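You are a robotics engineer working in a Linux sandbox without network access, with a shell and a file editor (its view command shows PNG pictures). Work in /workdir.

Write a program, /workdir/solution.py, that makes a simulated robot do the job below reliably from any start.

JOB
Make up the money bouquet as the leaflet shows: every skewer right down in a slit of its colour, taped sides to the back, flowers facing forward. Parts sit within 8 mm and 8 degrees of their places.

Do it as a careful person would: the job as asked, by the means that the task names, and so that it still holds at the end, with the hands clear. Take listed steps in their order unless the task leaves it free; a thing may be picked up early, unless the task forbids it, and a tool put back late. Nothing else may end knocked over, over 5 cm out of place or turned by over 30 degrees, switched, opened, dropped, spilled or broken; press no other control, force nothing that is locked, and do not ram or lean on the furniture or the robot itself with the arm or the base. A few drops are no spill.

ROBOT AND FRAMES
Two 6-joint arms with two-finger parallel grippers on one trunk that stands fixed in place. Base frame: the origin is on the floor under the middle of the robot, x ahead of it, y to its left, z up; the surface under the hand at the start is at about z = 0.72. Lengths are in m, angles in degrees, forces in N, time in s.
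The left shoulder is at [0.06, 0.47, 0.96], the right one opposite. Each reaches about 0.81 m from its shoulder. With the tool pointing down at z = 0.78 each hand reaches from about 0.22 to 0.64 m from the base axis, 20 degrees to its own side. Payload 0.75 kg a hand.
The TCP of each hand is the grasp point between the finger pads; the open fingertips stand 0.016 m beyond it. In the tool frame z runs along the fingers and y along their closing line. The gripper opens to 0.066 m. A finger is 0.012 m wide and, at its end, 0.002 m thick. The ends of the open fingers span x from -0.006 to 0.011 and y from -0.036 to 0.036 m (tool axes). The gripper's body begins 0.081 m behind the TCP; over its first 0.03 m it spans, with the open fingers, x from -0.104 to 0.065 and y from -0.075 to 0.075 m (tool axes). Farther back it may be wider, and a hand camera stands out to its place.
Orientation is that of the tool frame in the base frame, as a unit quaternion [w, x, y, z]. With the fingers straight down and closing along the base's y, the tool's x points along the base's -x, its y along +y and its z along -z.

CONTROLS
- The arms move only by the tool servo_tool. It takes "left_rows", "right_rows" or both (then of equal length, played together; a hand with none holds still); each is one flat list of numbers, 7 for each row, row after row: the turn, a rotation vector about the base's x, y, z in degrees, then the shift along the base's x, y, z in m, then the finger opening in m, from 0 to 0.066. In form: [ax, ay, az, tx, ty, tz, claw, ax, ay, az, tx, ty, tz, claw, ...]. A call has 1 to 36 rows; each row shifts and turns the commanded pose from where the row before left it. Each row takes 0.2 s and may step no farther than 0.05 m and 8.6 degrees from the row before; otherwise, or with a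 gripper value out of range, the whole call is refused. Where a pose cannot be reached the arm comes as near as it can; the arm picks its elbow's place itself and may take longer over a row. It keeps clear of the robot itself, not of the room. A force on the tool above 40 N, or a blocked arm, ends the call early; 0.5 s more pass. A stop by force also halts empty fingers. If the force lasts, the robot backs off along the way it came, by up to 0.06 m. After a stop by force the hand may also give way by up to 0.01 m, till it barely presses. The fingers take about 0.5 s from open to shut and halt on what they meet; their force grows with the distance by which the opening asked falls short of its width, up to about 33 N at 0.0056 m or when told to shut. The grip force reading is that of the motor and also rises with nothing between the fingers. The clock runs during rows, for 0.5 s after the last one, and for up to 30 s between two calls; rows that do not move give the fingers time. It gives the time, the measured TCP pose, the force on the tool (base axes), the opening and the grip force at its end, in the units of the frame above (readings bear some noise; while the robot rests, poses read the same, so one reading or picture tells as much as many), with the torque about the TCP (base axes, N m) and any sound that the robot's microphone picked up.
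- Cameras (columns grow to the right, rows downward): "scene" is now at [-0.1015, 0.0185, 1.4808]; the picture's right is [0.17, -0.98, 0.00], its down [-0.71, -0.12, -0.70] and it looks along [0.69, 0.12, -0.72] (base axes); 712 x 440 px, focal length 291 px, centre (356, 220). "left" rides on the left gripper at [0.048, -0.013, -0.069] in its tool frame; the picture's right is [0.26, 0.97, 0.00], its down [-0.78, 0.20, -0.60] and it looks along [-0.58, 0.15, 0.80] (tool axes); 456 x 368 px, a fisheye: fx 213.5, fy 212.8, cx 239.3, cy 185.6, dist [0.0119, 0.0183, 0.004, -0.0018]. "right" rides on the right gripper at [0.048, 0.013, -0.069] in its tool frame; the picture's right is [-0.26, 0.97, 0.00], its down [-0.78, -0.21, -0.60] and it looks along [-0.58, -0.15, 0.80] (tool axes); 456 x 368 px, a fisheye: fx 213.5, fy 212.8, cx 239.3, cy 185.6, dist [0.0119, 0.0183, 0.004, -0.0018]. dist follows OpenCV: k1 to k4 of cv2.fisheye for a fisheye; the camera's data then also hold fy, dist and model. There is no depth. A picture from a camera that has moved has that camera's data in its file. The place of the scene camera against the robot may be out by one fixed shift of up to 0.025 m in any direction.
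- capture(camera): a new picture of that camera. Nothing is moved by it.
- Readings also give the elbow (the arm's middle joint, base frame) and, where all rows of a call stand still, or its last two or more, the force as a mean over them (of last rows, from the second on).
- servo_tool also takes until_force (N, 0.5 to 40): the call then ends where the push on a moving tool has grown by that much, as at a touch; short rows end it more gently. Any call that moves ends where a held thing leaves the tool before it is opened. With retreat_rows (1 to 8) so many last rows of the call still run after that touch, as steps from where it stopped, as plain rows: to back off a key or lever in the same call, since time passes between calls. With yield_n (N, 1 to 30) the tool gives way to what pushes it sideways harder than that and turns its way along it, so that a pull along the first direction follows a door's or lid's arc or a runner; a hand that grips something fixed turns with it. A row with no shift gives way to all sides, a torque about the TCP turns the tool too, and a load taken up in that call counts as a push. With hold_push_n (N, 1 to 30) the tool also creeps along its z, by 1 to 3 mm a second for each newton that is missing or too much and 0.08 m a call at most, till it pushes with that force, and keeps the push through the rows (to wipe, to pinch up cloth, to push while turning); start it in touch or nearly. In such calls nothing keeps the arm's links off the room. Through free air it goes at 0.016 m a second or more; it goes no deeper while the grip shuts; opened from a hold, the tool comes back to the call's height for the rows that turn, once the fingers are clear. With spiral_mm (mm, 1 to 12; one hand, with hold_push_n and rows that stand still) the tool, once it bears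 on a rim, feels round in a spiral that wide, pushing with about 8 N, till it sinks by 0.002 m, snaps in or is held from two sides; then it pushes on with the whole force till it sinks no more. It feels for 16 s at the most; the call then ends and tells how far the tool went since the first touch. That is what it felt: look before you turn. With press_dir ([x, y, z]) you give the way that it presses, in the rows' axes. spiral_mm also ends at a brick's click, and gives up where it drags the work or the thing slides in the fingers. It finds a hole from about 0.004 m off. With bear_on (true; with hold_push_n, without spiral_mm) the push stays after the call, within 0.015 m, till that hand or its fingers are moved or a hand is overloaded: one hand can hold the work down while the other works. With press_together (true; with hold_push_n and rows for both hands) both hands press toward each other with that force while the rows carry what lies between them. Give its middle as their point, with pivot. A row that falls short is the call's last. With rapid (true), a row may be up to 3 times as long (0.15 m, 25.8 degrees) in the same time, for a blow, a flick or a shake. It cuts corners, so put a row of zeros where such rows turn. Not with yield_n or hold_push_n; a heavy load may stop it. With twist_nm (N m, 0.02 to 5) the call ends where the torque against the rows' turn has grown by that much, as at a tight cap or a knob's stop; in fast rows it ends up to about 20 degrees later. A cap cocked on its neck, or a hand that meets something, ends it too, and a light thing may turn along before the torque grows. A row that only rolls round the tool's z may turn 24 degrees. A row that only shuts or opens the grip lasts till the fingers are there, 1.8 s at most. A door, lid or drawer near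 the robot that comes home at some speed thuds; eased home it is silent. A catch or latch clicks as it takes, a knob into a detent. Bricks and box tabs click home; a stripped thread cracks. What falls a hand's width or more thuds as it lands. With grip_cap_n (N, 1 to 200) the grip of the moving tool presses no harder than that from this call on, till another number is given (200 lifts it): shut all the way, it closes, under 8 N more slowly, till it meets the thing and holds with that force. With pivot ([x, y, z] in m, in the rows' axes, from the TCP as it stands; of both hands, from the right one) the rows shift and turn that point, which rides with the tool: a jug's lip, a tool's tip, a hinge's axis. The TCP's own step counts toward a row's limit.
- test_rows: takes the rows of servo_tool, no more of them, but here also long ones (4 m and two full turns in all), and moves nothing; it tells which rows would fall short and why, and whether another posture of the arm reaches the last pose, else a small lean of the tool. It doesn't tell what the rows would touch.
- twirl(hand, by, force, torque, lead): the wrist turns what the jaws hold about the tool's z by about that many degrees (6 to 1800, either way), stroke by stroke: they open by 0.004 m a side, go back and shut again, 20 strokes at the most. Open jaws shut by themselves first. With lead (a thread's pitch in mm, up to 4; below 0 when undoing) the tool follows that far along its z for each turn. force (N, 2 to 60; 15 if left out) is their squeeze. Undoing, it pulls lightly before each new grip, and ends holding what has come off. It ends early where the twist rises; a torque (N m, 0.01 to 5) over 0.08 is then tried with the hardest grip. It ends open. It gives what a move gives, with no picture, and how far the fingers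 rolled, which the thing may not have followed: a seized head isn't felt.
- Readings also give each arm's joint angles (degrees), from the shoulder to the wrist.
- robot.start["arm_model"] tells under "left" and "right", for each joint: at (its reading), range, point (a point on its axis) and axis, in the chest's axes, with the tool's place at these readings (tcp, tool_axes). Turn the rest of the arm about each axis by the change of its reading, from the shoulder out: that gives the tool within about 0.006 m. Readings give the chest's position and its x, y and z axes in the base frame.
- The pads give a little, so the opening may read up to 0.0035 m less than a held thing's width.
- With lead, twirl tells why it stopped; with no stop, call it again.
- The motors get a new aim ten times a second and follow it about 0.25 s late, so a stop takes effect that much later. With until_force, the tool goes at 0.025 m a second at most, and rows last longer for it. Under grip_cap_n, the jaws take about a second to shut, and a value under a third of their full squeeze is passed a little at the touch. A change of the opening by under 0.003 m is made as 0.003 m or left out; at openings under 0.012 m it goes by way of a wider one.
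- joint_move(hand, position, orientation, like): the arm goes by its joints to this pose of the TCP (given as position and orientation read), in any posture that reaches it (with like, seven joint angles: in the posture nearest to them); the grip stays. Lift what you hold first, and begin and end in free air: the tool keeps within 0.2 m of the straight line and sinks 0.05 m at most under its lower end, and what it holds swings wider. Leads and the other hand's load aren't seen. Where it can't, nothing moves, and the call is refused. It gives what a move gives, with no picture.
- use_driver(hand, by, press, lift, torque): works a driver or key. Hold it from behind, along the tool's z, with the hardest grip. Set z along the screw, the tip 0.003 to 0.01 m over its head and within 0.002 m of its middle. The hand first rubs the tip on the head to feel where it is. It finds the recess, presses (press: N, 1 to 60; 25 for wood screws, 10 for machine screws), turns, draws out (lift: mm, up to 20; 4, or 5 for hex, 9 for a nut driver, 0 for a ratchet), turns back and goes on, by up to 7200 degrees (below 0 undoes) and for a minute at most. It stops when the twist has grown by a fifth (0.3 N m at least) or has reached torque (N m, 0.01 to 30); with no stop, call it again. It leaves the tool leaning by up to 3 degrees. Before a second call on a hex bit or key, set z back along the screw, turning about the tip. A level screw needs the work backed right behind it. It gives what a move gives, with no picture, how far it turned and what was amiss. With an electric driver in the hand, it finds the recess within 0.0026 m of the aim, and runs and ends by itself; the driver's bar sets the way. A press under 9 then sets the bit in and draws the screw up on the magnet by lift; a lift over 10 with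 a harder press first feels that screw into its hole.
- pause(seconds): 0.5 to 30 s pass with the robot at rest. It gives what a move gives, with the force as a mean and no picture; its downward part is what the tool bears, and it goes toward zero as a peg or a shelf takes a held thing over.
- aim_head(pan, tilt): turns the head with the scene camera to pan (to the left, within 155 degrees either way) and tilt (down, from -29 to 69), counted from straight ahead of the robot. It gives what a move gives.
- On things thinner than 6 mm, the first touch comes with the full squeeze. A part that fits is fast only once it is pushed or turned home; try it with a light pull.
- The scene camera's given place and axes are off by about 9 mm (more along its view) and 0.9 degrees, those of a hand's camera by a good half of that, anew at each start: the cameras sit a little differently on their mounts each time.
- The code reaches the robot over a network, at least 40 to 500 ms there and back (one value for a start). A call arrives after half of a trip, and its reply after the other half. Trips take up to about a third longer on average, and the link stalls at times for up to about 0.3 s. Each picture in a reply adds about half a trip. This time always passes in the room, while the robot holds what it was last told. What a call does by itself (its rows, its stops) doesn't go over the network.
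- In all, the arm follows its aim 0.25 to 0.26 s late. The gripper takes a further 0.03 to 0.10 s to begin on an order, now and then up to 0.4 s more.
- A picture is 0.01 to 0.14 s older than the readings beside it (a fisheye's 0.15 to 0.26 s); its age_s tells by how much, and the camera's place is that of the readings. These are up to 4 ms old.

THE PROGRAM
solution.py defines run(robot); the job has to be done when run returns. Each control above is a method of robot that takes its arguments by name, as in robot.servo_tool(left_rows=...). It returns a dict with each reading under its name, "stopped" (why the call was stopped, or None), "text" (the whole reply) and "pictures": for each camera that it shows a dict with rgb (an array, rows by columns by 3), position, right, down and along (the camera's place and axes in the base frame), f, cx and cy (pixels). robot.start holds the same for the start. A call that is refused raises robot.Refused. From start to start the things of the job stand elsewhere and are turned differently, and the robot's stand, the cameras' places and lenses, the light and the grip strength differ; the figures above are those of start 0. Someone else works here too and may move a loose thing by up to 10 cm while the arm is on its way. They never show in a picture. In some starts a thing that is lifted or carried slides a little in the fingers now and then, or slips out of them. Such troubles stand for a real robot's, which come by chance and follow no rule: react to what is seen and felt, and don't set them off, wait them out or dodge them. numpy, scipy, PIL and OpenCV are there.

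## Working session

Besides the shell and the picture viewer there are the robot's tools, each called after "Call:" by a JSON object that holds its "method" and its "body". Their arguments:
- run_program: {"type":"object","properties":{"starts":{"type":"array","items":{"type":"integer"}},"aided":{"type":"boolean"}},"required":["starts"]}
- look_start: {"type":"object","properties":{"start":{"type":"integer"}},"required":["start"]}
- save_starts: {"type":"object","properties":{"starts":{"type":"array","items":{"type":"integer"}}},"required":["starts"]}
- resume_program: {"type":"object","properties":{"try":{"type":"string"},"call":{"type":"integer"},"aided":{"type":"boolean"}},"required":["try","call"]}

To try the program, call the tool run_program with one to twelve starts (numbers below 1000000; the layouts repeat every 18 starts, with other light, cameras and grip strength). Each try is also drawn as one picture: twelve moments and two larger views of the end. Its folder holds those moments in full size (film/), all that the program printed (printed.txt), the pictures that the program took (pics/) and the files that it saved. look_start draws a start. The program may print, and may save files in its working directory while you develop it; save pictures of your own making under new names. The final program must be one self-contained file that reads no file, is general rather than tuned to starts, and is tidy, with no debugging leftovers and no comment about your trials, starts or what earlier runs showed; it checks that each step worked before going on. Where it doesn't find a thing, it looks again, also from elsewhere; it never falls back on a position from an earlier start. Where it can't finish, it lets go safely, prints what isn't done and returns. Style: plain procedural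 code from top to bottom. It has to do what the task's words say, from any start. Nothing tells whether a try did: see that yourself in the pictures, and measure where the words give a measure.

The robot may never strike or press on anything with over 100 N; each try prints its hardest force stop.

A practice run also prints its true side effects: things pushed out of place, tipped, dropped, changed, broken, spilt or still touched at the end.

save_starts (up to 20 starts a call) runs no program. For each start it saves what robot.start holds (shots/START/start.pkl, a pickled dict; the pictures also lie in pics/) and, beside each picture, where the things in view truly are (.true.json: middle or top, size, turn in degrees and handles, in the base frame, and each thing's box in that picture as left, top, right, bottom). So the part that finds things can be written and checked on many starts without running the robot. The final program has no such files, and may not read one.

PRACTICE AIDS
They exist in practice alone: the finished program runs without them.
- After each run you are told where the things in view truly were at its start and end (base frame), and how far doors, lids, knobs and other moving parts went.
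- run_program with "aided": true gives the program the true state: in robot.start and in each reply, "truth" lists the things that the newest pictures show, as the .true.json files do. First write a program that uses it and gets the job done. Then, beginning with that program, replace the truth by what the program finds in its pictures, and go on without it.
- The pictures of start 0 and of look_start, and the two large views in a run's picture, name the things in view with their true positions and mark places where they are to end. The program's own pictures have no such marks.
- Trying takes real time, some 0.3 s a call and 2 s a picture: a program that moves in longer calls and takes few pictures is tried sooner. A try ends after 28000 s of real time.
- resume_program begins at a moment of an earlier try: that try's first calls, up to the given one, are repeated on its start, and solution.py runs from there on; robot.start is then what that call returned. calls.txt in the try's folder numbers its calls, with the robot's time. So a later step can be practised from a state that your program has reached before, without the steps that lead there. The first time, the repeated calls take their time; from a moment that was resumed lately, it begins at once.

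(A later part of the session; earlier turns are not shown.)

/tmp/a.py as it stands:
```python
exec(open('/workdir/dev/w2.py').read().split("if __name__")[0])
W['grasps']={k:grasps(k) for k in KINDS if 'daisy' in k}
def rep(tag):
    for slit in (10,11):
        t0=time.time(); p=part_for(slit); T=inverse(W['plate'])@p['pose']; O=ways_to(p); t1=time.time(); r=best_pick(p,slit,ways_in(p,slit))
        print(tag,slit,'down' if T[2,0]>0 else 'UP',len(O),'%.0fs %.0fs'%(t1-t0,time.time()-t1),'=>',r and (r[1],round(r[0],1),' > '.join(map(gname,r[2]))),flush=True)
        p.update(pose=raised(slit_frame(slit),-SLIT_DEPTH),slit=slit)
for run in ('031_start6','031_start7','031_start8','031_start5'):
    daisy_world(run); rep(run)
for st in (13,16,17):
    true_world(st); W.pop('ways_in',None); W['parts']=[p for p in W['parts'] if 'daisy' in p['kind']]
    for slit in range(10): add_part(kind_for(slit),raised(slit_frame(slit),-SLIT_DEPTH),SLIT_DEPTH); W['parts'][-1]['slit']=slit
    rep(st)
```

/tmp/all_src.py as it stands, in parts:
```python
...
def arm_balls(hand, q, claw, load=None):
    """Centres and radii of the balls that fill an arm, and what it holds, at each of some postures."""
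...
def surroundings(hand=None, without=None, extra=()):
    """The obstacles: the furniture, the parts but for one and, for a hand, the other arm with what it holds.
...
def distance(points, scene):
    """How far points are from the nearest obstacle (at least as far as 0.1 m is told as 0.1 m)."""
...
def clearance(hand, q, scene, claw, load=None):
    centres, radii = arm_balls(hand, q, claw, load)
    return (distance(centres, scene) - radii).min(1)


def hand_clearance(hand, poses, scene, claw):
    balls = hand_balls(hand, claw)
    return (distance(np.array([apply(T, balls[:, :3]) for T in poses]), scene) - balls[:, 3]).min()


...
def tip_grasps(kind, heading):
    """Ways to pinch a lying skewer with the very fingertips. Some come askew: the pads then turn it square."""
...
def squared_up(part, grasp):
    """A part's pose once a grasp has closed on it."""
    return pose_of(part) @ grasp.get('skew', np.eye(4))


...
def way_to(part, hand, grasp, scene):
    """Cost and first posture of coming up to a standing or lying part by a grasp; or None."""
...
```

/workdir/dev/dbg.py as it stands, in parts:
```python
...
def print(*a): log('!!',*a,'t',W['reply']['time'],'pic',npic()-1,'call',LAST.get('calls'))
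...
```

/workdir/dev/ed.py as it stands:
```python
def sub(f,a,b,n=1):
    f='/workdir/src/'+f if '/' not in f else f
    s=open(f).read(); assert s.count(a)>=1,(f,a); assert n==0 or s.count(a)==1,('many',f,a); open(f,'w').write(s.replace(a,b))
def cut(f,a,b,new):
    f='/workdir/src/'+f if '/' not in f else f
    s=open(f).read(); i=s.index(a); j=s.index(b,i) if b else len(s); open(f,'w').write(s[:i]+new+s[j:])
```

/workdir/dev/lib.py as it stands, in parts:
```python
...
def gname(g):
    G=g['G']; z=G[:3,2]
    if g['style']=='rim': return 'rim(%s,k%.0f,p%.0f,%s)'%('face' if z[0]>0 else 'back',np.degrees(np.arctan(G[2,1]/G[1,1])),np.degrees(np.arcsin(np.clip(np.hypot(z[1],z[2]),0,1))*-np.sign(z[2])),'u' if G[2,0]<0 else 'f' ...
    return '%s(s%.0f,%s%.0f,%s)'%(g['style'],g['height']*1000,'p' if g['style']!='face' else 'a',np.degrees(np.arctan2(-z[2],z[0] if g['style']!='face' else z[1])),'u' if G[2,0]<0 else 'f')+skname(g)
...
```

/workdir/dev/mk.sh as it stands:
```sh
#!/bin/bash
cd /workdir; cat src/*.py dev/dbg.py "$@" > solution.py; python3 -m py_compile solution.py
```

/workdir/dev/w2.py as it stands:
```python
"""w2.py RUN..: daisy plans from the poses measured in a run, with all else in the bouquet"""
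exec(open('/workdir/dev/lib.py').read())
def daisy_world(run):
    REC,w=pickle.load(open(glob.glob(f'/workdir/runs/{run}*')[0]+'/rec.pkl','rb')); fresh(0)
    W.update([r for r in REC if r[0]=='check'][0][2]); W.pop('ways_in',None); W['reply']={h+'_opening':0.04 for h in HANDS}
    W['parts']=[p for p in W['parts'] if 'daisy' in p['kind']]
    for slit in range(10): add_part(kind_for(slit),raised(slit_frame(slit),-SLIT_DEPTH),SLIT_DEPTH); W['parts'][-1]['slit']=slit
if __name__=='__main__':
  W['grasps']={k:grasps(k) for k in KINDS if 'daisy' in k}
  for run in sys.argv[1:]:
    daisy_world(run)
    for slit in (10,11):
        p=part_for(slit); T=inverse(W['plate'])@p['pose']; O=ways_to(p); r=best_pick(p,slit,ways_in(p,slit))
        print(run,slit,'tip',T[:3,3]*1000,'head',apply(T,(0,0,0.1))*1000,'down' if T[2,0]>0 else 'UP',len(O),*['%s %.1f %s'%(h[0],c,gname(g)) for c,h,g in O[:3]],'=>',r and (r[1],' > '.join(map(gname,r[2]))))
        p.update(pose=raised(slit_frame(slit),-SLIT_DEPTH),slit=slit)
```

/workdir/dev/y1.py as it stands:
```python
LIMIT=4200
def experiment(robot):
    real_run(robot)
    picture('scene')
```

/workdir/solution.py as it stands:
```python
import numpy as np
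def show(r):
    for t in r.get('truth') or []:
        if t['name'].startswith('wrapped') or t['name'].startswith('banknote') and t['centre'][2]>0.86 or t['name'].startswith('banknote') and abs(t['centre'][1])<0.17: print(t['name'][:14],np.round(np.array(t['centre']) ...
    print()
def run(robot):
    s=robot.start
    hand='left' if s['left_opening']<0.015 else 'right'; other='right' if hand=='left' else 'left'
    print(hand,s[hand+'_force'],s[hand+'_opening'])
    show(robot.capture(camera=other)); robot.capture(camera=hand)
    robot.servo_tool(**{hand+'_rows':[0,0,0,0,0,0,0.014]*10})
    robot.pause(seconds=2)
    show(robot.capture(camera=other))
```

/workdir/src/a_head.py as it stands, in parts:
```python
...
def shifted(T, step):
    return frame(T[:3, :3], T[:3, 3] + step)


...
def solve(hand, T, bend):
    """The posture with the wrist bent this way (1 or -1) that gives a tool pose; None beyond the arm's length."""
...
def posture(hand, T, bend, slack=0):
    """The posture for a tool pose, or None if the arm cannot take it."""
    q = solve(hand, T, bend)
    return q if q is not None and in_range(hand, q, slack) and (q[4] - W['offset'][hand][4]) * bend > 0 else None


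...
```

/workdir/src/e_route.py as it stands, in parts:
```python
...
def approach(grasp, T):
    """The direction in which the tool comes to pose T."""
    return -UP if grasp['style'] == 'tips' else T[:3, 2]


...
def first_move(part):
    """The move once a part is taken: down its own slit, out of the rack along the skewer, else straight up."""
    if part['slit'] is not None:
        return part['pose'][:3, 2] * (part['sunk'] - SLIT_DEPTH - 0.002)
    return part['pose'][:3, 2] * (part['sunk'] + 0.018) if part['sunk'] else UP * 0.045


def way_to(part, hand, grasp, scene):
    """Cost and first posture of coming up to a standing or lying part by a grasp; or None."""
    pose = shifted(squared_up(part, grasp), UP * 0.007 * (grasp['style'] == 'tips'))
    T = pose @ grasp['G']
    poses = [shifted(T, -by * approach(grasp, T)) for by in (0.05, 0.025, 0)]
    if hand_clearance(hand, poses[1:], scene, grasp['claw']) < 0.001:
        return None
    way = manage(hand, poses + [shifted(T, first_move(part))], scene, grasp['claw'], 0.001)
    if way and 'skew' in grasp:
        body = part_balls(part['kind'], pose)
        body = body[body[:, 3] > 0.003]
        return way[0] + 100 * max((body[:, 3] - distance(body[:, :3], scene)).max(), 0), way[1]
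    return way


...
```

```bash
cd /workdir; cat > /tmp/b.py <<'E'
exec(open('/workdir/dev/w2.py').read().split("if __name__")[0])
daisy_world('031_start7'); p=[p for p in W['parts'] if p['kind'].startswith('ora')][0]; scene=surroundings(without=p)
for g in tip_grasps(p['kind'],0):
    T=shifted(squared_up(p,g),UP*0.007)@g['G']; q=solve('right',T,1)
    if q is None or np.degrees(q[1])>68: continue
    c=hand_clearance('right',[T,shifted(T,UP*0.025)],scene,0.022)
    if c>-0.002: print(gname(g),'%.1f'%(c*1000),*[np.round(np.degrees(solve('right',shifted(T,UP*z),1)-W['offset']['right']))[[1,2,3,4]] for z in (-0.007,0,0.025,0.05)],'%.1f'%(clearance('right',q,scene,0.022)[0]*1000))
E
OPENBLAS_NUM_THREADS=1 python3 /tmp/b.py
```

```text
tips(s31,p-30,u)<32,0> -0.8 [63. 52. 10. 36.] [62. 52. 10. 36.] [59. 53. 10. 39.] [57. 53.  9. 41.] -0.8
tips(s39,p-30,u)<15,0> -0.5 [68. 42. 22. 45.] [67. 43. 21. 46.] [64. 43. 21. 48.] [62. 43. 20. 50.] -0.5
tips(s47,p-40,u)<32,0> -0.3 [61. 61. 19. 20.] [60. 61. 19. 20.] [57. 62. 17. 22.] [54. 62. 16. 25.] 2.6
tips(s55,p-40,u)<15,0> 1.7 [65. 51. 37. 33.] [65. 52. 37. 33.] [62. 53. 35. 35.] [59. 53. 34. 37.] 1.7
tips(s63,p-40,u)<15,0> 5.2 [67. 48. 35. 34.] [66. 48. 35. 34.] [63. 50. 34. 36.] [60. 50. 32. 38.] 5.2
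```

```bash
cd /workdir; cat >> /tmp/b.py <<'E'
    if c>0.001:
        print(way_to(p,'right',g,scene)); poses=[shifted(T,UP*z) for z in (0.05,0.025,0,0.045)]; Q=[posture('right',X,1) for X in poses]; print([q is None for q in Q])
        cs,r=arm_balls('right',Q,0.022); d=distance(cs,scene)-r; print(d.min(1)*1000,d.argmin(1),(cs[np.arange(4),d.argmin(1)]-W['plate'][:3,3])*1000)
E
OPENBLAS_NUM_THREADS=1 python3 /tmp/b.py | tail -14
```

```text
tips(s55,p-40,u)<15,0> 1.7 [65. 51. 37. 33.] [65. 52. 37. 33.] [62. 53. 35. 35.] [59. 53. 34. 37.] 1.7
None
[False, False, False, False]
[-3.05 13.43  1.66  0.06] [57 57 43 57] [[  72.12 -181.16   74.05]
 [  72.12 -181.16   49.05]
 [ 114.64 -194.97  -30.96]
 [  72.12 -181.16   69.05]]
tips(s63,p-40,u)<15,0> 5.2 [67. 48. 35. 34.] [66. 48. 35. 34.] [63. 50. 34. 36.] [60. 50. 32. 38.] 5.2
None
[False, False, False, False]
[-1.68 14.28  5.25  1.47] [57 68 43 57] [[  76.05 -174.2    74.03]
 [  84.8  -255.24   97.04]
 [ 118.57 -188.    -30.99]
 [  76.05 -174.2    69.03]]
```

```bash
cd /workdir; python3 - <<'E'
exec(open('/workdir/dev/ed.py').read())
cut('e_route.py',"    pose = shifted(squared_up(part, grasp)","    if hand_clearance(hand, poses[1:]","""    from_above = grasp['style'] == 'tips'
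    pose = shifted(squared_up(part, grasp), UP * 0.007 * from_above)
    T = pose @ grasp['G']
    poses = [shifted(T, -by * approach(grasp, T)) for by in (0.03 if from_above else 0.055, 0.022, 0)]
""")
sub('e_route.py',"    if way and 'skew' in grasp:","    if way and from_above:")
sub('e_route.py',"if part['sunk'] else UP * 0.045","if part['sunk'] else UP * 0.03")
E
OPENBLAS_NUM_THREADS=1 python3 /tmp/a.py | head -6
```

```text
031_start6 10 down 179 1s 3s => ('right', np.float64(6.2), 'edge(s68,p-180,u) > face(s100,a120,f)')
031_start6 11 down 1165 2s 4s => ('left', np.float64(5.0), 'edge(s18,p-180,u) > face(s100,a75,u)')
031_start7 10 down 28 1s 2s => ('left', np.float64(8.1), 'tips(s63,p160,u)<0,-18> > edge(s18,p-0,u) > face(s100,a120,f)')
031_start7 11 UP 2 1s 2s => ('right', np.float64(8.0), 'tips(s63,p-40,u)<15,0> > edge(s18,p-160,u) > face(s100,a75,u)')
031_start8 10 down 268 1s 3s => ('right', np.float64(6.3), 'tips(s15,p170,f)<0,0> > face(s100,a120,f)')
031_start8 11 down 747 1s 4s => ('left', np.float64(5.2), 'edge(s18,p-180,f) > face(s100,a75,u)')Traceback (most recent call last):
  File "/tmp/a.py", line 9, in <module>
    daisy_world(run); rep(run)
                      ~~~^^^^^
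  File "/tmp/a.py", line 6, in rep
    print(tag,slit,'down' if T[2,0]>0 else 'UP',len(O),'%.0fs %.0fs'%(t1-t0,time.time()-t1),'=>',r and (r[1],round(r[0],1),' > '.join(map(gname,r[2]))),flush=True)
    ~~~~~^^^^^^^^^^^^^^^^^^^^^^^^^^^^^^^^^^^^^^^^^^^^^^^^^^^^^^^^^^^^^^^^^^^^^^^^^^^^^^^^^^^^^^^^^^^^^^^^^^^^^^^^^^^^^^^^^^^^^^^^^^^^^^^^^^^^^^^^^^^^^^^^^^^^^^^^^^
BrokenPipeError: [Errno 32] Broken pipe
Exception ignored on flushing sys.stdout:
BrokenPipeError: [Errno 32] Broken pipe
```

```bash
cd /workdir; sed -i 's/^LIMIT=.*/LIMIT=4500/' dev/y1.py; bash dev/mk.sh dev/y1.py && mkdir -p bak/035 && cp -r src bak/035/
```

```text
(no output)
```

Call:
{"method": "run_program", "body": {"starts": [12,13,14,15,16,17,25,24,22,21,28,29], "aided": true}}

```text
start 12: the program ran to its end; ended at 3602 s after 1714 calls; force stops 2, the hardest at 40 N; side effects: none; picture: runs/035_start12/film.png
truly, at the start (base frame, m): banknote on a skewer middle [0.292, 0.255, 0.849], turned -90.0 degrees; banknote on a skewer middle [0.352, 0.3, 0.849], turned -90.0 degrees; banknote on a skewer middle [0.412, 0.255, 0.849], turned -90.0 degrees; banknote on a skewer middle [0.472, 0.3, 0.849], turned -90.0 degrees; banknote on a skewer middle [0.532, 0.255, 0.849], turned -90.0 degrees; yellow wafers on a skewer middle [0.528, -0.205, 0.82], turned -90.0 degrees; green crackers on a skewer middle [0.488, -0.28, 0.809], turned -90.0 degrees; purple sweet on a skewer middle [0.448, -0.205, 0.818], turned -90.0 degrees; blue greeting on a skewer middle [0.414, -0.28, 0.792], turned -90.0 degrees; black owl on a skewer middle [0.374, -0.205, 0.798], turned -90.0 degrees; red silk daisy middle [0.293, 0.009, 0.728], turned -118.0 degrees; orange silk daisy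 middle [0.298, -0.066, 0.728], turned -99.0 degrees; wrapped foot with marked slits middle [0.485, 0.02, 0.868], turned -90.0 degrees; pink thank-you topper middle [0.375, 0.456, 0.78], turned -90.0 degrees; purple sweet carton middle [0.27, 0.46, 0.755], turned -90.0 degrees; bouquet leaflet middle [0.743, 0.019, 1.069], turned -90.0 degrees
truly, at the end (base frame, m): banknote on a skewer middle [0.491, 0.019, 0.885], turned -90.0 degrees; banknote on a skewer middle [0.483, 0.066, 0.881], turned -87.0 degrees; banknote on a skewer middle [0.483, -0.026, 0.881], turned -93.0 degrees; banknote on a skewer middle [0.473, 0.108, 0.872], turned -83.0 degrees; banknote on a skewer middle [0.473, -0.069, 0.872], turned -97.0 degrees; yellow wafers on a skewer middle [0.43, 0.019, 0.859], turned -90.0 degrees; green crackers on a skewer middle [0.429, 0.077, 0.843], turned -90.0 degrees; purple sweet on a skewer middle [0.43, -0.039, 0.852], turned -90.0 degrees; blue greeting on a skewer middle [0.402, 0.036, 0.828], turned -92.0 degrees; black owl on a skewer middle [0.401, -0.007, 0.833], turned -85.0 degrees; red silk daisy middle [0.402, 0.075, 0.816], turned -101.0 degrees; orange silk daisy middle [0.418, -0.168, 0.728], turned -80.0 degrees; pink thank-you topper middle [0.375, 0.456, 0.78], turned -90.0 degrees; purple sweet carton middle [0.27, 0.46, 0.755], turned -90.0 degrees; purple sweet carton middle [0.27, 0.53, 0.755], turned -90.0 degrees; purple sweet carton middle [0.27, 0.6, 0.755], turned -90.0 degrees

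start 13: the program ran to its end; ended at 2735 s after 1351 calls; force stops 0; side effects: none; picture: runs/035_start13/film.png
truly, at the start (base frame, m): banknote on a skewer middle [0.292, 0.255, 0.849], turned -90.0 degrees; banknote on a skewer middle [0.352, 0.3, 0.849], turned -90.0 degrees; banknote on a skewer middle [0.412, 0.255, 0.849], turned -90.0 degrees; banknote on a skewer middle [0.472, 0.3, 0.849], turned -90.0 degrees; banknote on a skewer middle [0.532, 0.255, 0.849], turned -90.0 degrees; yellow wafers on a skewer middle [0.528, -0.205, 0.82], turned -90.0 degrees; green crackers on a skewer middle [0.488, -0.28, 0.809], turned -90.0 degrees; purple sweet on a skewer middle [0.448, -0.205, 0.818], turned -90.0 degrees; blue greeting on a skewer middle [0.415, -0.28, 0.792], turned -90.0 degrees; black owl on a skewer middle [0.374, -0.205, 0.798], turned -90.0 degrees; red silk daisy middle [0.293, -0.092, 0.728], turned -179.0 degrees; orange silk daisy middle [0.365, -0.302, 0.751], turned 116.0 degrees; wrapped foot with marked slits middle [0.485, 0.02, 0.868], turned -90.0 degrees; pink thank-you topper middle [0.375, 0.456, 0.78], turned -90.0 degrees
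truly, at the end (base frame, m): banknote on a skewer middle [0.492, 0.02, 0.885], turned -90.0 degrees; banknote on a skewer middle [0.484, 0.067, 0.881], turned -87.0 degrees; banknote on a skewer middle [0.484, -0.025, 0.881], turned -93.0 degrees; banknote on a skewer middle [0.475, 0.109, 0.872], turned -83.0 degrees; banknote on a skewer middle [0.475, -0.068, 0.872], turned -97.0 degrees; yellow wafers on a skewer middle [0.431, 0.02, 0.859], turned -90.0 degrees; green crackers on a skewer middle [0.43, 0.077, 0.843], turned -90.0 degrees; purple sweet on a skewer middle [0.43, -0.041, 0.858], turned -90.0 degrees; blue greeting on a skewer middle [0.403, 0.037, 0.828], turned -92.0 degrees; black owl on a skewer middle [0.402, -0.006, 0.833], turned -85.0 degrees; red silk daisy middle [0.403, 0.076, 0.816], turned -101.0 degrees; orange silk daisy middle [0.403, -0.035, 0.815], turned -78.0 degrees; pink thank-you topper middle [0.375, 0.456, 0.78], turned -90.0 degrees; purple sweet carton middle [0.27, 0.46, 0.755], turned -90.0 degrees; purple sweet carton middle [0.27, 0.53, 0.755], turned -90.0 degrees; purple sweet carton middle [0.27, 0.6, 0.755], turned -90.0 degrees

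start 14: the program ran to its end; ended at 3519 s after 1653 calls; force stops 0; side effects: mb wafer on the floor; picture: runs/035_start14/film.png
truly, at the start (base frame, m): banknote on a skewer middle [0.292, 0.105, 0.849], turned -90.0 degrees; banknote on a skewer middle [0.352, 0.15, 0.849], turned -90.0 degrees; banknote on a skewer middle [0.412, 0.105, 0.849], turned -90.0 degrees; banknote on a skewer middle [0.472, 0.15, 0.849], turned -90.0 degrees; banknote on a skewer middle [0.532, 0.105, 0.849], turned -90.0 degrees; yellow wafers on a skewer middle [0.527, -0.355, 0.82], turned -90.0 degrees; green crackers on a skewer middle [0.488, -0.43, 0.809], turned -90.0 degrees; purple sweet on a skewer middle [0.447, -0.355, 0.818], turned -90.0 degrees; blue greeting on a skewer middle [0.414, -0.43, 0.792], turned -90.0 degrees; black owl on a skewer middle [0.374, -0.355, 0.798], turned -90.0 degrees; red silk daisy middle [0.313, -0.285, 0.728], turned -118.0 degrees; orange silk daisy middle [0.262, -0.183, 0.728], turned 55.0 degrees; wrapped foot with marked slits middle [0.485, -0.13, 0.868], turned -90.0 degrees; pink thank-you topper middle [0.376, 0.306, 0.78], turned -90.0 degrees; purple sweet carton middle [0.27, 0.31, 0.755], turned -90.0 degrees; bouquet leaflet middle [0.736, -0.133, 1.069], turned -92.0 degrees
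truly, at the end (base frame, m): banknote on a skewer middle [0.492, -0.132, 0.885], turned -91.0 degrees; banknote on a skewer middle [0.484, -0.084, 0.881], turned -87.0 degrees; banknote on a skewer middle [0.483, -0.176, 0.881], turned -94.0 degrees; banknote on a skewer middle [0.475, -0.042, 0.872], turned -83.0 degrees; banknote on a skewer middle [0.473, -0.219, 0.872], turned -98.0 degrees; green crackers on a skewer middle [0.43, -0.073, 0.843], turned -90.0 degrees; purple sweet on a skewer middle [0.429, -0.188, 0.852], turned -91.0 degrees; blue greeting on a skewer middle [0.403, -0.113, 0.828], turned -92.0 degrees; black owl on a skewer middle [0.401, -0.157, 0.833], turned -86.0 degrees; red silk daisy middle [0.403, -0.074, 0.816], turned -102.0 degrees; orange silk daisy middle [0.401, -0.187, 0.818], turned -78.0 degrees; purple sweet carton middle [0.27, 0.45, 0.755], turned -90.0 degrees; pink thank-you topper middle [0.376, 0.306, 0.78], turned -90.0 degrees; purple sweet carton middle [0.27, 0.52, 0.755], turned -90.0 degrees; purple sweet carton middle [0.27, 0.38, 0.755], turned -90.0 degrees; purple sweet carton middle [0.27, 0.31, 0.755], turned -90.0 degrees

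start 15: the program ran to its end; ended at 3389 s after 1467 calls; force stops 0; side effects: none; picture: runs/035_start15/film.png
truly, at the start (base frame, m): banknote on a skewer middle [0.292, 0.155, 0.849], turned -90.0 degrees; banknote on a skewer middle [0.352, 0.2, 0.849], turned -90.0 degrees; banknote on a skewer middle [0.412, 0.155, 0.849], turned -90.0 degrees; banknote on a skewer middle [0.472, 0.2, 0.849], turned -90.0 degrees; banknote on a skewer middle [0.532, 0.155, 0.849], turned -90.0 degrees; yellow wafers on a skewer middle [0.527, -0.305, 0.82], turned -90.0 degrees; green crackers on a skewer middle [0.488, -0.38, 0.809], turned -90.0 degrees; purple sweet on a skewer middle [0.447, -0.305, 0.818], turned -90.0 degrees; blue greeting on a skewer middle [0.414, -0.38, 0.792], turned -90.0 degrees; black owl on a skewer middle [0.374, -0.305, 0.798], turned -90.0 degrees; red silk daisy middle [0.282, -0.197, 0.728], turned 164.0 degrees; orange silk daisy middle [0.309, 0.056, 0.728], turned -71.0 degrees; wrapped foot with marked slits middle [0.485, -0.08, 0.868], turned -90.0 degrees; bouquet leaflet middle [0.736, -0.08, 1.069], turned -90.0 degrees; pink thank-you topper middle [0.376, 0.356, 0.78], turned -90.0 degrees; purple sweet carton middle [0.27, 0.36, 0.755], turned -90.0 degrees
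truly, at the end (base frame, m): banknote on a skewer middle [0.491, -0.081, 0.885], turned -90.0 degrees; banknote on a skewer middle [0.483, -0.033, 0.881], turned -87.0 degrees; banknote on a skewer middle [0.483, -0.125, 0.881], turned -93.0 degrees; banknote on a skewer middle [0.474, 0.009, 0.872], turned -83.0 degrees; banknote on a skewer middle [0.474, -0.168, 0.872], turned -97.0 degrees; yellow wafers on a skewer middle [0.43, -0.081, 0.859], turned -90.0 degrees; green crackers on a skewer middle [0.43, -0.023, 0.843], turned -90.0 degrees; purple sweet on a skewer middle [0.43, -0.138, 0.852], turned -90.0 degrees; blue greeting on a skewer middle [0.402, -0.063, 0.828], turned -92.0 degrees; black owl on a skewer middle [0.401, -0.106, 0.833], turned -86.0 degrees; red silk daisy middle [0.402, -0.024, 0.816], turned -101.0 degrees; orange silk daisy middle [0.272, 0.075, 0.728], turned 3.0 degrees; pink thank-you topper middle [0.376, 0.356, 0.78], turned -90.0 degrees; purple sweet carton middle [0.27, 0.43, 0.755], turned -90.0 degrees; purple sweet carton middle [0.27, 0.5, 0.755], turned -90.0 degrees; purple sweet carton middle [0.27, 0.36, 0.755], turned -90.0 degrees

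start 16: the program ran to its end; ended at 2372 s after 1024 calls; force stops 0; side effects: none; picture: runs/035_start16/film.png
truly, at the start (base frame, m): banknote on a skewer middle [0.342, 0.255, 0.849], turned -90.0 degrees; banknote on a skewer middle [0.402, 0.3, 0.849], turned -90.0 degrees; banknote on a skewer middle [0.462, 0.255, 0.849], turned -90.0 degrees; banknote on a skewer middle [0.522, 0.3, 0.849], turned -90.0 degrees; banknote on a skewer middle [0.582, 0.255, 0.849], turned -90.0 degrees; yellow wafers on a skewer middle [0.577, -0.205, 0.82], turned -90.0 degrees; green crackers on a skewer middle [0.538, -0.28, 0.809], turned -90.0 degrees; purple sweet on a skewer middle [0.497, -0.205, 0.818], turned -90.0 degrees; blue greeting on a skewer middle [0.464, -0.28, 0.792], turned -90.0 degrees; black owl on a skewer middle [0.424, -0.205, 0.798], turned -90.0 degrees; red silk daisy middle [0.639, -0.331, 0.728], turned 161.0 degrees; orange silk daisy middle [0.299, -0.156, 0.728], turned 88.0 degrees; wrapped foot with marked slits middle [0.535, 0.02, 0.868], turned -90.0 degrees
truly, at the end (base frame, m): banknote on a skewer middle [0.542, 0.019, 0.885], turned -90.0 degrees; banknote on a skewer middle [0.533, 0.065, 0.881], turned -87.0 degrees; banknote on a skewer middle [0.533, -0.027, 0.881], turned -93.0 degrees; banknote on a skewer middle [0.524, 0.108, 0.872], turned -83.0 degrees; banknote on a skewer middle [0.524, -0.069, 0.872], turned -97.0 degrees; yellow wafers on a skewer middle [0.481, 0.018, 0.859], turned -90.0 degrees; green crackers on a skewer middle [0.481, 0.076, 0.843], turned -90.0 degrees; purple sweet on a skewer middle [0.482, -0.039, 0.852], turned -90.0 degrees; blue greeting on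 a skewer middle [0.452, 0.036, 0.828], turned -92.0 degrees; black owl on a skewer middle [0.451, -0.008, 0.833], turned -85.0 degrees; red silk daisy middle [0.452, 0.074, 0.816], turned -101.0 degrees; orange silk daisy middle [0.328, -0.006, 0.728], turned -3.0 degrees; pink thank-you topper middle [0.426, 0.456, 0.78], turned -90.0 degrees; purple sweet carton middle [0.32, 0.46, 0.755], turned -90.0 degrees; purple sweet carton middle [0.32, 0.53, 0.755], turned -90.0 degrees; purple sweet carton middle [0.32, 0.6, 0.755], turned -90.0 degrees

start 17: the program ran to its end; ended at 2551 s after 1216 calls; force stops 0; side effects: none; picture: runs/035_start17/film.png
truly, at the start (base frame, m): banknote on a skewer middle [0.292, 0.105, 0.849], turned -90.0 degrees; banknote on a skewer middle [0.352, 0.15, 0.849], turned -90.0 degrees; banknote on a skewer middle [0.412, 0.105, 0.849], turned -90.0 degrees; banknote on a skewer middle [0.472, 0.15, 0.849], turned -90.0 degrees; banknote on a skewer middle [0.532, 0.105, 0.849], turned -90.0 degrees; yellow wafers on a skewer middle [0.527, -0.355, 0.82], turned -90.0 degrees; green crackers on a skewer middle [0.488, -0.43, 0.809], turned -90.0 degrees; purple sweet on a skewer middle [0.447, -0.355, 0.818], turned -90.0 degrees; blue greeting on a skewer middle [0.414, -0.43, 0.792], turned -90.0 degrees; black owl on a skewer middle [0.374, -0.355, 0.798], turned -90.0 degrees; red silk daisy middle [0.293, -0.385, 0.762], turned 124.0 degrees; orange silk daisy middle [0.301, -0.269, 0.728], turned 102.0 degrees; wrapped foot with marked slits middle [0.485, -0.13, 0.868], turned -90.0 degrees; pink thank-you topper middle [0.376, 0.306, 0.78], turned -90.0 degrees; purple sweet carton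 middle [0.27, 0.31, 0.755], turned -90.0 degrees; purple sweet carton middle [0.27, 0.38, 0.755], turned -90.0 degrees
truly, at the end (base frame, m): banknote on a skewer middle [0.492, -0.13, 0.885], turned -90.0 degrees; banknote on a skewer middle [0.484, -0.083, 0.881], turned -87.0 degrees; banknote on a skewer middle [0.484, -0.175, 0.881], turned -93.0 degrees; banknote on a skewer middle [0.475, -0.041, 0.872], turned -83.0 degrees; banknote on a skewer middle [0.475, -0.218, 0.872], turned -97.0 degrees; yellow wafers on a skewer middle [0.431, -0.131, 0.859], turned -90.0 degrees; green crackers on a skewer middle [0.431, -0.073, 0.843], turned -90.0 degrees; purple sweet on a skewer middle [0.431, -0.188, 0.852], turned -90.0 degrees; blue greeting on a skewer middle [0.403, -0.113, 0.828], turned -92.0 degrees; black owl on a skewer middle [0.402, -0.156, 0.833], turned -85.0 degrees; red silk daisy middle [0.403, -0.074, 0.816], turned -101.0 degrees; orange silk daisy middle [0.403, -0.185, 0.815], turned -78.0 degrees; purple sweet carton middle [0.27, 0.45, 0.755], turned -90.0 degrees; pink thank-you topper middle [0.376, 0.306, 0.78], turned -90.0 degrees; purple sweet carton middle [0.27, 0.52, 0.755], turned -90.0 degrees; purple sweet carton middle [0.27, 0.38, 0.755], turned -90.0 degrees

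start 25: the program ran to its end; ended at 3525 s after 1598 calls; force stops 0; side effects: none; picture: runs/035_start25/film.png
truly, at the start (base frame, m): banknote on a skewer middle [0.392, 0.205, 0.849], turned -90.0 degrees; banknote on a skewer middle [0.452, 0.25, 0.849], turned -90.0 degrees; banknote on a skewer middle [0.512, 0.205, 0.849], turned -90.0 degrees; banknote on a skewer middle [0.572, 0.25, 0.849], turned -90.0 degrees; banknote on a skewer middle [0.632, 0.205, 0.849], turned -90.0 degrees; yellow wafers on a skewer middle [0.627, -0.255, 0.82], turned -90.0 degrees; green crackers on a skewer middle [0.588, -0.33, 0.809], turned -90.0 degrees; purple sweet on a skewer middle [0.547, -0.255, 0.818], turned -90.0 degrees; blue greeting on a skewer middle [0.514, -0.33, 0.792], turned -90.0 degrees; black owl on a skewer middle [0.474, -0.255, 0.798], turned -90.0 degrees; red silk daisy middle [0.443, 0.011, 0.728], turned -178.0 degrees; orange silk daisy middle [0.695, -0.213, 0.728], turned -29.0 degrees; wrapped foot with marked slits middle [0.585, -0.03, 0.868], turned -90.0 degrees; pink thank-you topper middle [0.476, 0.406, 0.78], turned -90.0 degrees; purple sweet carton middle [0.37, 0.41, 0.755], turned -90.0 degrees
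truly, at the end (base frame, m): banknote on a skewer middle [0.592, -0.031, 0.885], turned -91.0 degrees; banknote on a skewer middle [0.584, 0.016, 0.881], turned -87.0 degrees; banknote on a skewer middle [0.583, -0.076, 0.881], turned -94.0 degrees; banknote on a skewer middle [0.574, 0.059, 0.872], turned -83.0 degrees; banknote on a skewer middle [0.573, -0.118, 0.872], turned -98.0 degrees; yellow wafers on a skewer middle [0.531, -0.031, 0.859], turned -90.0 degrees; green crackers on a skewer middle [0.53, 0.027, 0.843], turned -90.0 degrees; purple sweet on a skewer middle [0.531, -0.088, 0.852], turned -91.0 degrees; blue greeting on a skewer middle [0.502, -0.013, 0.828], turned -92.0 degrees; black owl on a skewer middle [0.501, -0.056, 0.833], turned -86.0 degrees; red silk daisy middle [0.502, 0.026, 0.816], turned -102.0 degrees; orange silk daisy middle [0.381, -0.151, 0.728], turned 22.0 degrees; purple sweet carton middle [0.37, 0.48, 0.755], turned -90.0 degrees; pink thank-you topper middle [0.476, 0.406, 0.78], turned -90.0 degrees; purple sweet carton middle [0.37, 0.41, 0.755], turned -90.0 degrees; purple sweet carton middle [0.37, 0.55, 0.755], turned -90.0 degrees

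start 24: the program ran to its end; ended at 3353 s after 1662 calls; force stops 0; side effects: none; picture: runs/035_start24/film.png
truly, at the start (base frame, m): banknote on a skewer middle [0.342, 0.155, 0.849], turned -90.0 degrees; banknote on a skewer middle [0.402, 0.2, 0.849], turned -90.0 degrees; banknote on a skewer middle [0.462, 0.155, 0.849], turned -90.0 degrees; banknote on a skewer middle [0.522, 0.2, 0.849], turned -90.0 degrees; banknote on a skewer middle [0.582, 0.155, 0.849], turned -90.0 degrees; yellow wafers on a skewer middle [0.577, -0.305, 0.82], turned -90.0 degrees; green crackers on a skewer middle [0.538, -0.38, 0.809], turned -90.0 degrees; purple sweet on a skewer middle [0.497, -0.305, 0.818], turned -90.0 degrees; blue greeting on a skewer middle [0.464, -0.38, 0.792], turned -90.0 degrees; black owl on a skewer middle [0.424, -0.305, 0.798], turned -90.0 degrees; red silk daisy middle [0.628, -0.363, 0.728], turned 1.0 degrees; orange silk daisy middle [0.336, -0.019, 0.728], turned 38.0 degrees; wrapped foot with marked slits middle [0.535, -0.08, 0.868], turned -90.0 degrees; pink thank-you topper middle [0.426, 0.356, 0.78], turned -90.0 degrees; purple sweet carton middle [0.32, 0.36, 0.755], turned -90.0 degrees
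truly, at the end (base frame, m): banknote on a skewer middle [0.542, -0.081, 0.885], turned -91.0 degrees; banknote on a skewer middle [0.534, -0.035, 0.881], turned -87.0 degrees; banknote on a skewer middle [0.533, -0.127, 0.881], turned -94.0 degrees; banknote on a skewer middle [0.525, 0.008, 0.872], turned -84.0 degrees; banknote on a skewer middle [0.523, -0.169, 0.872], turned -98.0 degrees; yellow wafers on a skewer middle [0.481, -0.081, 0.859], turned -91.0 degrees; green crackers on a skewer middle [0.482, -0.023, 0.843], turned -90.0 degrees; purple sweet on a skewer middle [0.481, -0.139, 0.852], turned -91.0 degrees; blue greeting on a skewer middle [0.453, -0.064, 0.828], turned -93.0 degrees; black owl on a skewer middle [0.451, -0.107, 0.833], turned -86.0 degrees; red silk daisy middle [0.453, -0.025, 0.816], turned -102.0 degrees; orange silk daisy middle [0.452, -0.136, 0.815], turned -78.0 degrees; pink thank-you topper middle [0.426, 0.356, 0.78], turned -90.0 degrees; purple sweet carton middle [0.32, 0.43, 0.755], turned -90.0 degrees; purple sweet carton middle [0.32, 0.5, 0.755], turned -90.0 degrees; purple sweet carton middle [0.32, 0.36, 0.755], turned -90.0 degrees

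start 22: the program ran to its end; ended at 2491 s after 1116 calls; force stops 0; side effects: none; picture: runs/035_start22/film.png
truly, at the start (base frame, m): banknote on a skewer middle [0.292, 0.205, 0.849], turned -90.0 degrees; banknote on a skewer middle [0.352, 0.25, 0.849], turned -90.0 degrees; banknote on a skewer middle [0.412, 0.205, 0.849], turned -90.0 degrees; banknote on a skewer middle [0.472, 0.25, 0.849], turned -90.0 degrees; banknote on a skewer middle [0.532, 0.205, 0.849], turned -90.0 degrees; yellow wafers on a skewer middle [0.527, -0.255, 0.82], turned -90.0 degrees; green crackers on a skewer middle [0.488, -0.33, 0.809], turned -90.0 degrees; purple sweet on a skewer middle [0.447, -0.255, 0.818], turned -90.0 degrees; blue greeting on a skewer middle [0.414, -0.33, 0.792], turned -90.0 degrees; black owl on a skewer middle [0.374, -0.255, 0.798], turned -90.0 degrees; red silk daisy middle [0.321, -0.336, 0.762], turned 121.0 degrees; orange silk daisy middle [0.305, -0.007, 0.728], turned -176.0 degrees; wrapped foot with marked slits middle [0.485, -0.03, 0.868], turned -90.0 degrees; pink thank-you topper middle [0.376, 0.406, 0.78], turned -90.0 degrees; purple sweet carton middle [0.27, 0.41, 0.755], turned -90.0 degrees; bouquet leaflet middle [0.741, -0.028, 1.069], turned -90.0 degrees
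truly, at the end (base frame, m): banknote on a skewer middle [0.492, -0.032, 0.885], turned -91.0 degrees; banknote on a skewer middle [0.484, 0.016, 0.881], turned -87.0 degrees; banknote on a skewer middle [0.483, -0.076, 0.881], turned -94.0 degrees; banknote on a skewer middle [0.475, 0.058, 0.872], turned -83.0 degrees; banknote on a skewer middle [0.473, -0.119, 0.872], turned -98.0 degrees; yellow wafers on a skewer middle [0.431, -0.031, 0.859], turned -91.0 degrees; green crackers on a skewer middle [0.431, 0.027, 0.843], turned -90.0 degrees; purple sweet on a skewer middle [0.431, -0.088, 0.852], turned -91.0 degrees; blue greeting on a skewer middle [0.403, -0.013, 0.828], turned -93.0 degrees; black owl on a skewer middle [0.401, -0.056, 0.833], turned -86.0 degrees; red silk daisy middle [0.403, 0.026, 0.816], turned -102.0 degrees; orange silk daisy middle [0.402, -0.085, 0.815], turned -78.0 degrees; pink thank-you topper middle [0.376, 0.406, 0.78], turned -90.0 degrees; purple sweet carton middle [0.27, 0.48, 0.755], turned -90.0 degrees; purple sweet carton middle [0.27, 0.41, 0.755], turned -90.0 degrees; purple sweet carton middle [0.27, 0.55, 0.755], turned -90.0 degrees

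start 21: the program ran to its end; ended at 2452 s after 1064 calls; force stops 0; side effects: none; picture: runs/035_start21/film.png
truly, at the start (base frame, m): banknote on a skewer middle [0.342, 0.105, 0.849], turned -90.0 degrees; banknote on a skewer middle [0.402, 0.15, 0.849], turned -90.0 degrees; banknote on a skewer middle [0.462, 0.105, 0.849], turned -90.0 degrees; banknote on a skewer middle [0.522, 0.15, 0.849], turned -90.0 degrees; banknote on a skewer middle [0.582, 0.105, 0.849], turned -90.0 degrees; yellow wafers on a skewer middle [0.577, -0.355, 0.82], turned -90.0 degrees; green crackers on a skewer middle [0.538, -0.43, 0.809], turned -90.0 degrees; purple sweet on a skewer middle [0.497, -0.355, 0.818], turned -90.0 degrees; blue greeting on a skewer middle [0.464, -0.43, 0.792], turned -90.0 degrees; black owl on a skewer middle [0.424, -0.355, 0.798], turned -90.0 degrees; red silk daisy middle [0.346, -0.274, 0.728], turned 32.0 degrees; orange silk daisy middle [0.337, -0.087, 0.728], turned -164.0 degrees; wrapped foot with marked slits middle [0.535, -0.13, 0.868], turned -90.0 degrees; pink thank-you topper middle [0.426, 0.306, 0.78], turned -90.0 degrees; purple sweet carton middle [0.32, 0.31, 0.755], turned -90.0 degrees; purple sweet carton middle [0.32, 0.38, 0.755], turned -90.0 degrees
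truly, at the end (base frame, m): banknote on a skewer middle [0.542, -0.13, 0.885], turned -89.0 degrees; banknote on a skewer middle [0.533, -0.084, 0.881], turned -86.0 degrees; banknote on a skewer middle [0.534, -0.176, 0.881], turned -93.0 degrees; banknote on a skewer middle [0.523, -0.041, 0.872], turned -82.0 degrees; banknote on a skewer middle [0.368, -0.043, 0.722], turned -4.0 degrees; yellow wafers on a skewer middle [0.481, -0.131, 0.859], turned -89.0 degrees; green crackers on a skewer middle [0.48, -0.073, 0.843], turned -89.0 degrees; purple sweet on a skewer middle [0.481, -0.189, 0.852], turned -90.0 degrees; blue greeting on a skewer middle [0.453, -0.114, 0.828], turned -91.0 degrees; black owl on a skewer middle [0.452, -0.157, 0.833], turned -85.0 degrees; red silk daisy middle [0.452, -0.075, 0.816], turned -101.0 degrees; orange silk daisy middle [0.328, -0.064, 0.728], turned -145.0 degrees; purple sweet carton middle [0.32, 0.45, 0.755], turned -90.0 degrees; purple sweet carton middle [0.32, 0.52, 0.755], turned -90.0 degrees; purple sweet carton middle [0.32, 0.38, 0.755], turned -90.0 degrees; pink thank-you topper middle [0.426, 0.306, 0.78], turned -90.0 degrees

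start 28: the program ran to its end; ended at 2758 s after 1260 calls; force stops 0; side effects: none; picture: runs/035_start28/film.png
truly, at the start (base frame, m): banknote on a skewer middle [0.342, 0.155, 0.849], turned -90.0 degrees; banknote on a skewer middle [0.402, 0.2, 0.849], turned -90.0 degrees; banknote on a skewer middle [0.462, 0.155, 0.849], turned -90.0 degrees; banknote on a skewer middle [0.522, 0.2, 0.849], turned -90.0 degrees; banknote on a skewer middle [0.582, 0.155, 0.849], turned -90.0 degrees; yellow wafers on a skewer middle [0.577, -0.305, 0.82], turned -90.0 degrees; green crackers on a skewer middle [0.538, -0.38, 0.809], turned -90.0 degrees; purple sweet on a skewer middle [0.497, -0.305, 0.818], turned -90.0 degrees; blue greeting on a skewer middle [0.464, -0.38, 0.792], turned -90.0 degrees; black owl on a skewer middle [0.424, -0.305, 0.798], turned -90.0 degrees; red silk daisy middle [0.29, -0.244, 0.728], turned -30.0 degrees; orange silk daisy middle [0.378, 0.027, 0.728], turned -179.0 degrees; wrapped foot with marked slits middle [0.535, -0.08, 0.868], turned -90.0 degrees; bouquet leaflet middle [0.786, -0.08, 1.069], turned -90.0 degrees; pink thank-you topper middle [0.426, 0.356, 0.78], turned -90.0 degrees; purple sweet carton middle [0.32, 0.36, 0.755], turned -90.0 degrees
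truly, at the end (base frame, m): banknote on a skewer middle [0.542, -0.082, 0.885], turned -91.0 degrees; banknote on a skewer middle [0.534, -0.034, 0.881], turned -87.0 degrees; banknote on a skewer middle [0.533, -0.126, 0.881], turned -94.0 degrees; banknote on a skewer middle [0.525, 0.008, 0.872], turned -84.0 degrees; banknote on a skewer middle [0.523, -0.169, 0.872], turned -98.0 degrees; yellow wafers on a skewer middle [0.481, -0.081, 0.859], turned -91.0 degrees; green crackers on a skewer middle [0.481, -0.023, 0.843], turned -90.0 degrees; purple sweet on a skewer middle [0.479, -0.138, 0.852], turned -91.0 degrees; blue greeting on a skewer middle [0.453, -0.063, 0.828], turned -93.0 degrees; black owl on a skewer middle [0.451, -0.106, 0.833], turned -86.0 degrees; red silk daisy middle [0.32, -0.203, 0.728], turned 158.0 degrees; orange silk daisy middle [0.452, -0.135, 0.815], turned -79.0 degrees; pink thank-you topper middle [0.426, 0.356, 0.78], turned -90.0 degrees; purple sweet carton middle [0.32, 0.43, 0.755], turned -90.0 degrees; purple sweet carton middle [0.32, 0.5, 0.755], turned -90.0 degrees; purple sweet carton middle [0.32, 0.36, 0.755], turned -90.0 degrees

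start 29: the program ran to its end; ended at 3711 s after 1609 calls; force stops 0; side effects: none; picture: runs/035_start29/film.png
truly, at the start (base frame, m): banknote on a skewer middle [0.392, 0.155, 0.849], turned -90.0 degrees; banknote on a skewer middle [0.452, 0.2, 0.849], turned -90.0 degrees; banknote on a skewer middle [0.512, 0.155, 0.849], turned -90.0 degrees; banknote on a skewer middle [0.572, 0.2, 0.849], turned -90.0 degrees; banknote on a skewer middle [0.632, 0.155, 0.849], turned -90.0 degrees; yellow wafers on a skewer middle [0.627, -0.305, 0.82], turned -90.0 degrees; green crackers on a skewer middle [0.588, -0.38, 0.809], turned -90.0 degrees; purple sweet on a skewer middle [0.547, -0.305, 0.818], turned -90.0 degrees; blue greeting on a skewer middle [0.514, -0.38, 0.792], turned -90.0 degrees; black owl on a skewer middle [0.474, -0.305, 0.798], turned -90.0 degrees; red silk daisy middle [0.358, -0.244, 0.728], turned -169.0 degrees; orange silk daisy middle [0.39, -0.082, 0.728], turned 145.0 degrees; wrapped foot with marked slits middle [0.585, -0.08, 0.868], turned -90.0 degrees; purple sweet carton middle [0.37, 0.36, 0.755], turned -90.0 degrees; pink thank-you topper middle [0.476, 0.356, 0.78], turned -90.0 degrees
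truly, at the end (base frame, m): banknote on a skewer middle [0.591, -0.08, 0.885], turned -90.0 degrees; banknote on a skewer middle [0.583, -0.034, 0.881], turned -87.0 degrees; banknote on a skewer middle [0.583, -0.126, 0.881], turned -94.0 degrees; banknote on a skewer middle [0.574, 0.008, 0.872], turned -83.0 degrees; banknote on a skewer middle [0.573, -0.169, 0.872], turned -97.0 degrees; yellow wafers on a skewer middle [0.394, 0.075, 0.722], turned 79.0 degrees; green crackers on a skewer middle [0.53, -0.023, 0.843], turned -90.0 degrees; purple sweet on a skewer middle [0.53, -0.138, 0.852], turned -91.0 degrees; blue greeting on a skewer middle [0.502, -0.064, 0.828], turned -92.0 degrees; black owl on a skewer middle [0.501, -0.107, 0.833], turned -86.0 degrees; red silk daisy middle [0.358, -0.244, 0.728], turned -169.0 degrees; orange silk daisy middle [0.395, -0.035, 0.728], turned -152.0 degrees; purple sweet carton middle [0.37, 0.43, 0.755], turned -90.0 degrees; purple sweet carton middle [0.37, 0.5, 0.755], turned -90.0 degrees; pink thank-you topper middle [0.476, 0.356, 0.78], turned -90.0 degrees; purple sweet carton middle [0.37, 0.36, 0.755], turned -90.0 degrees
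```

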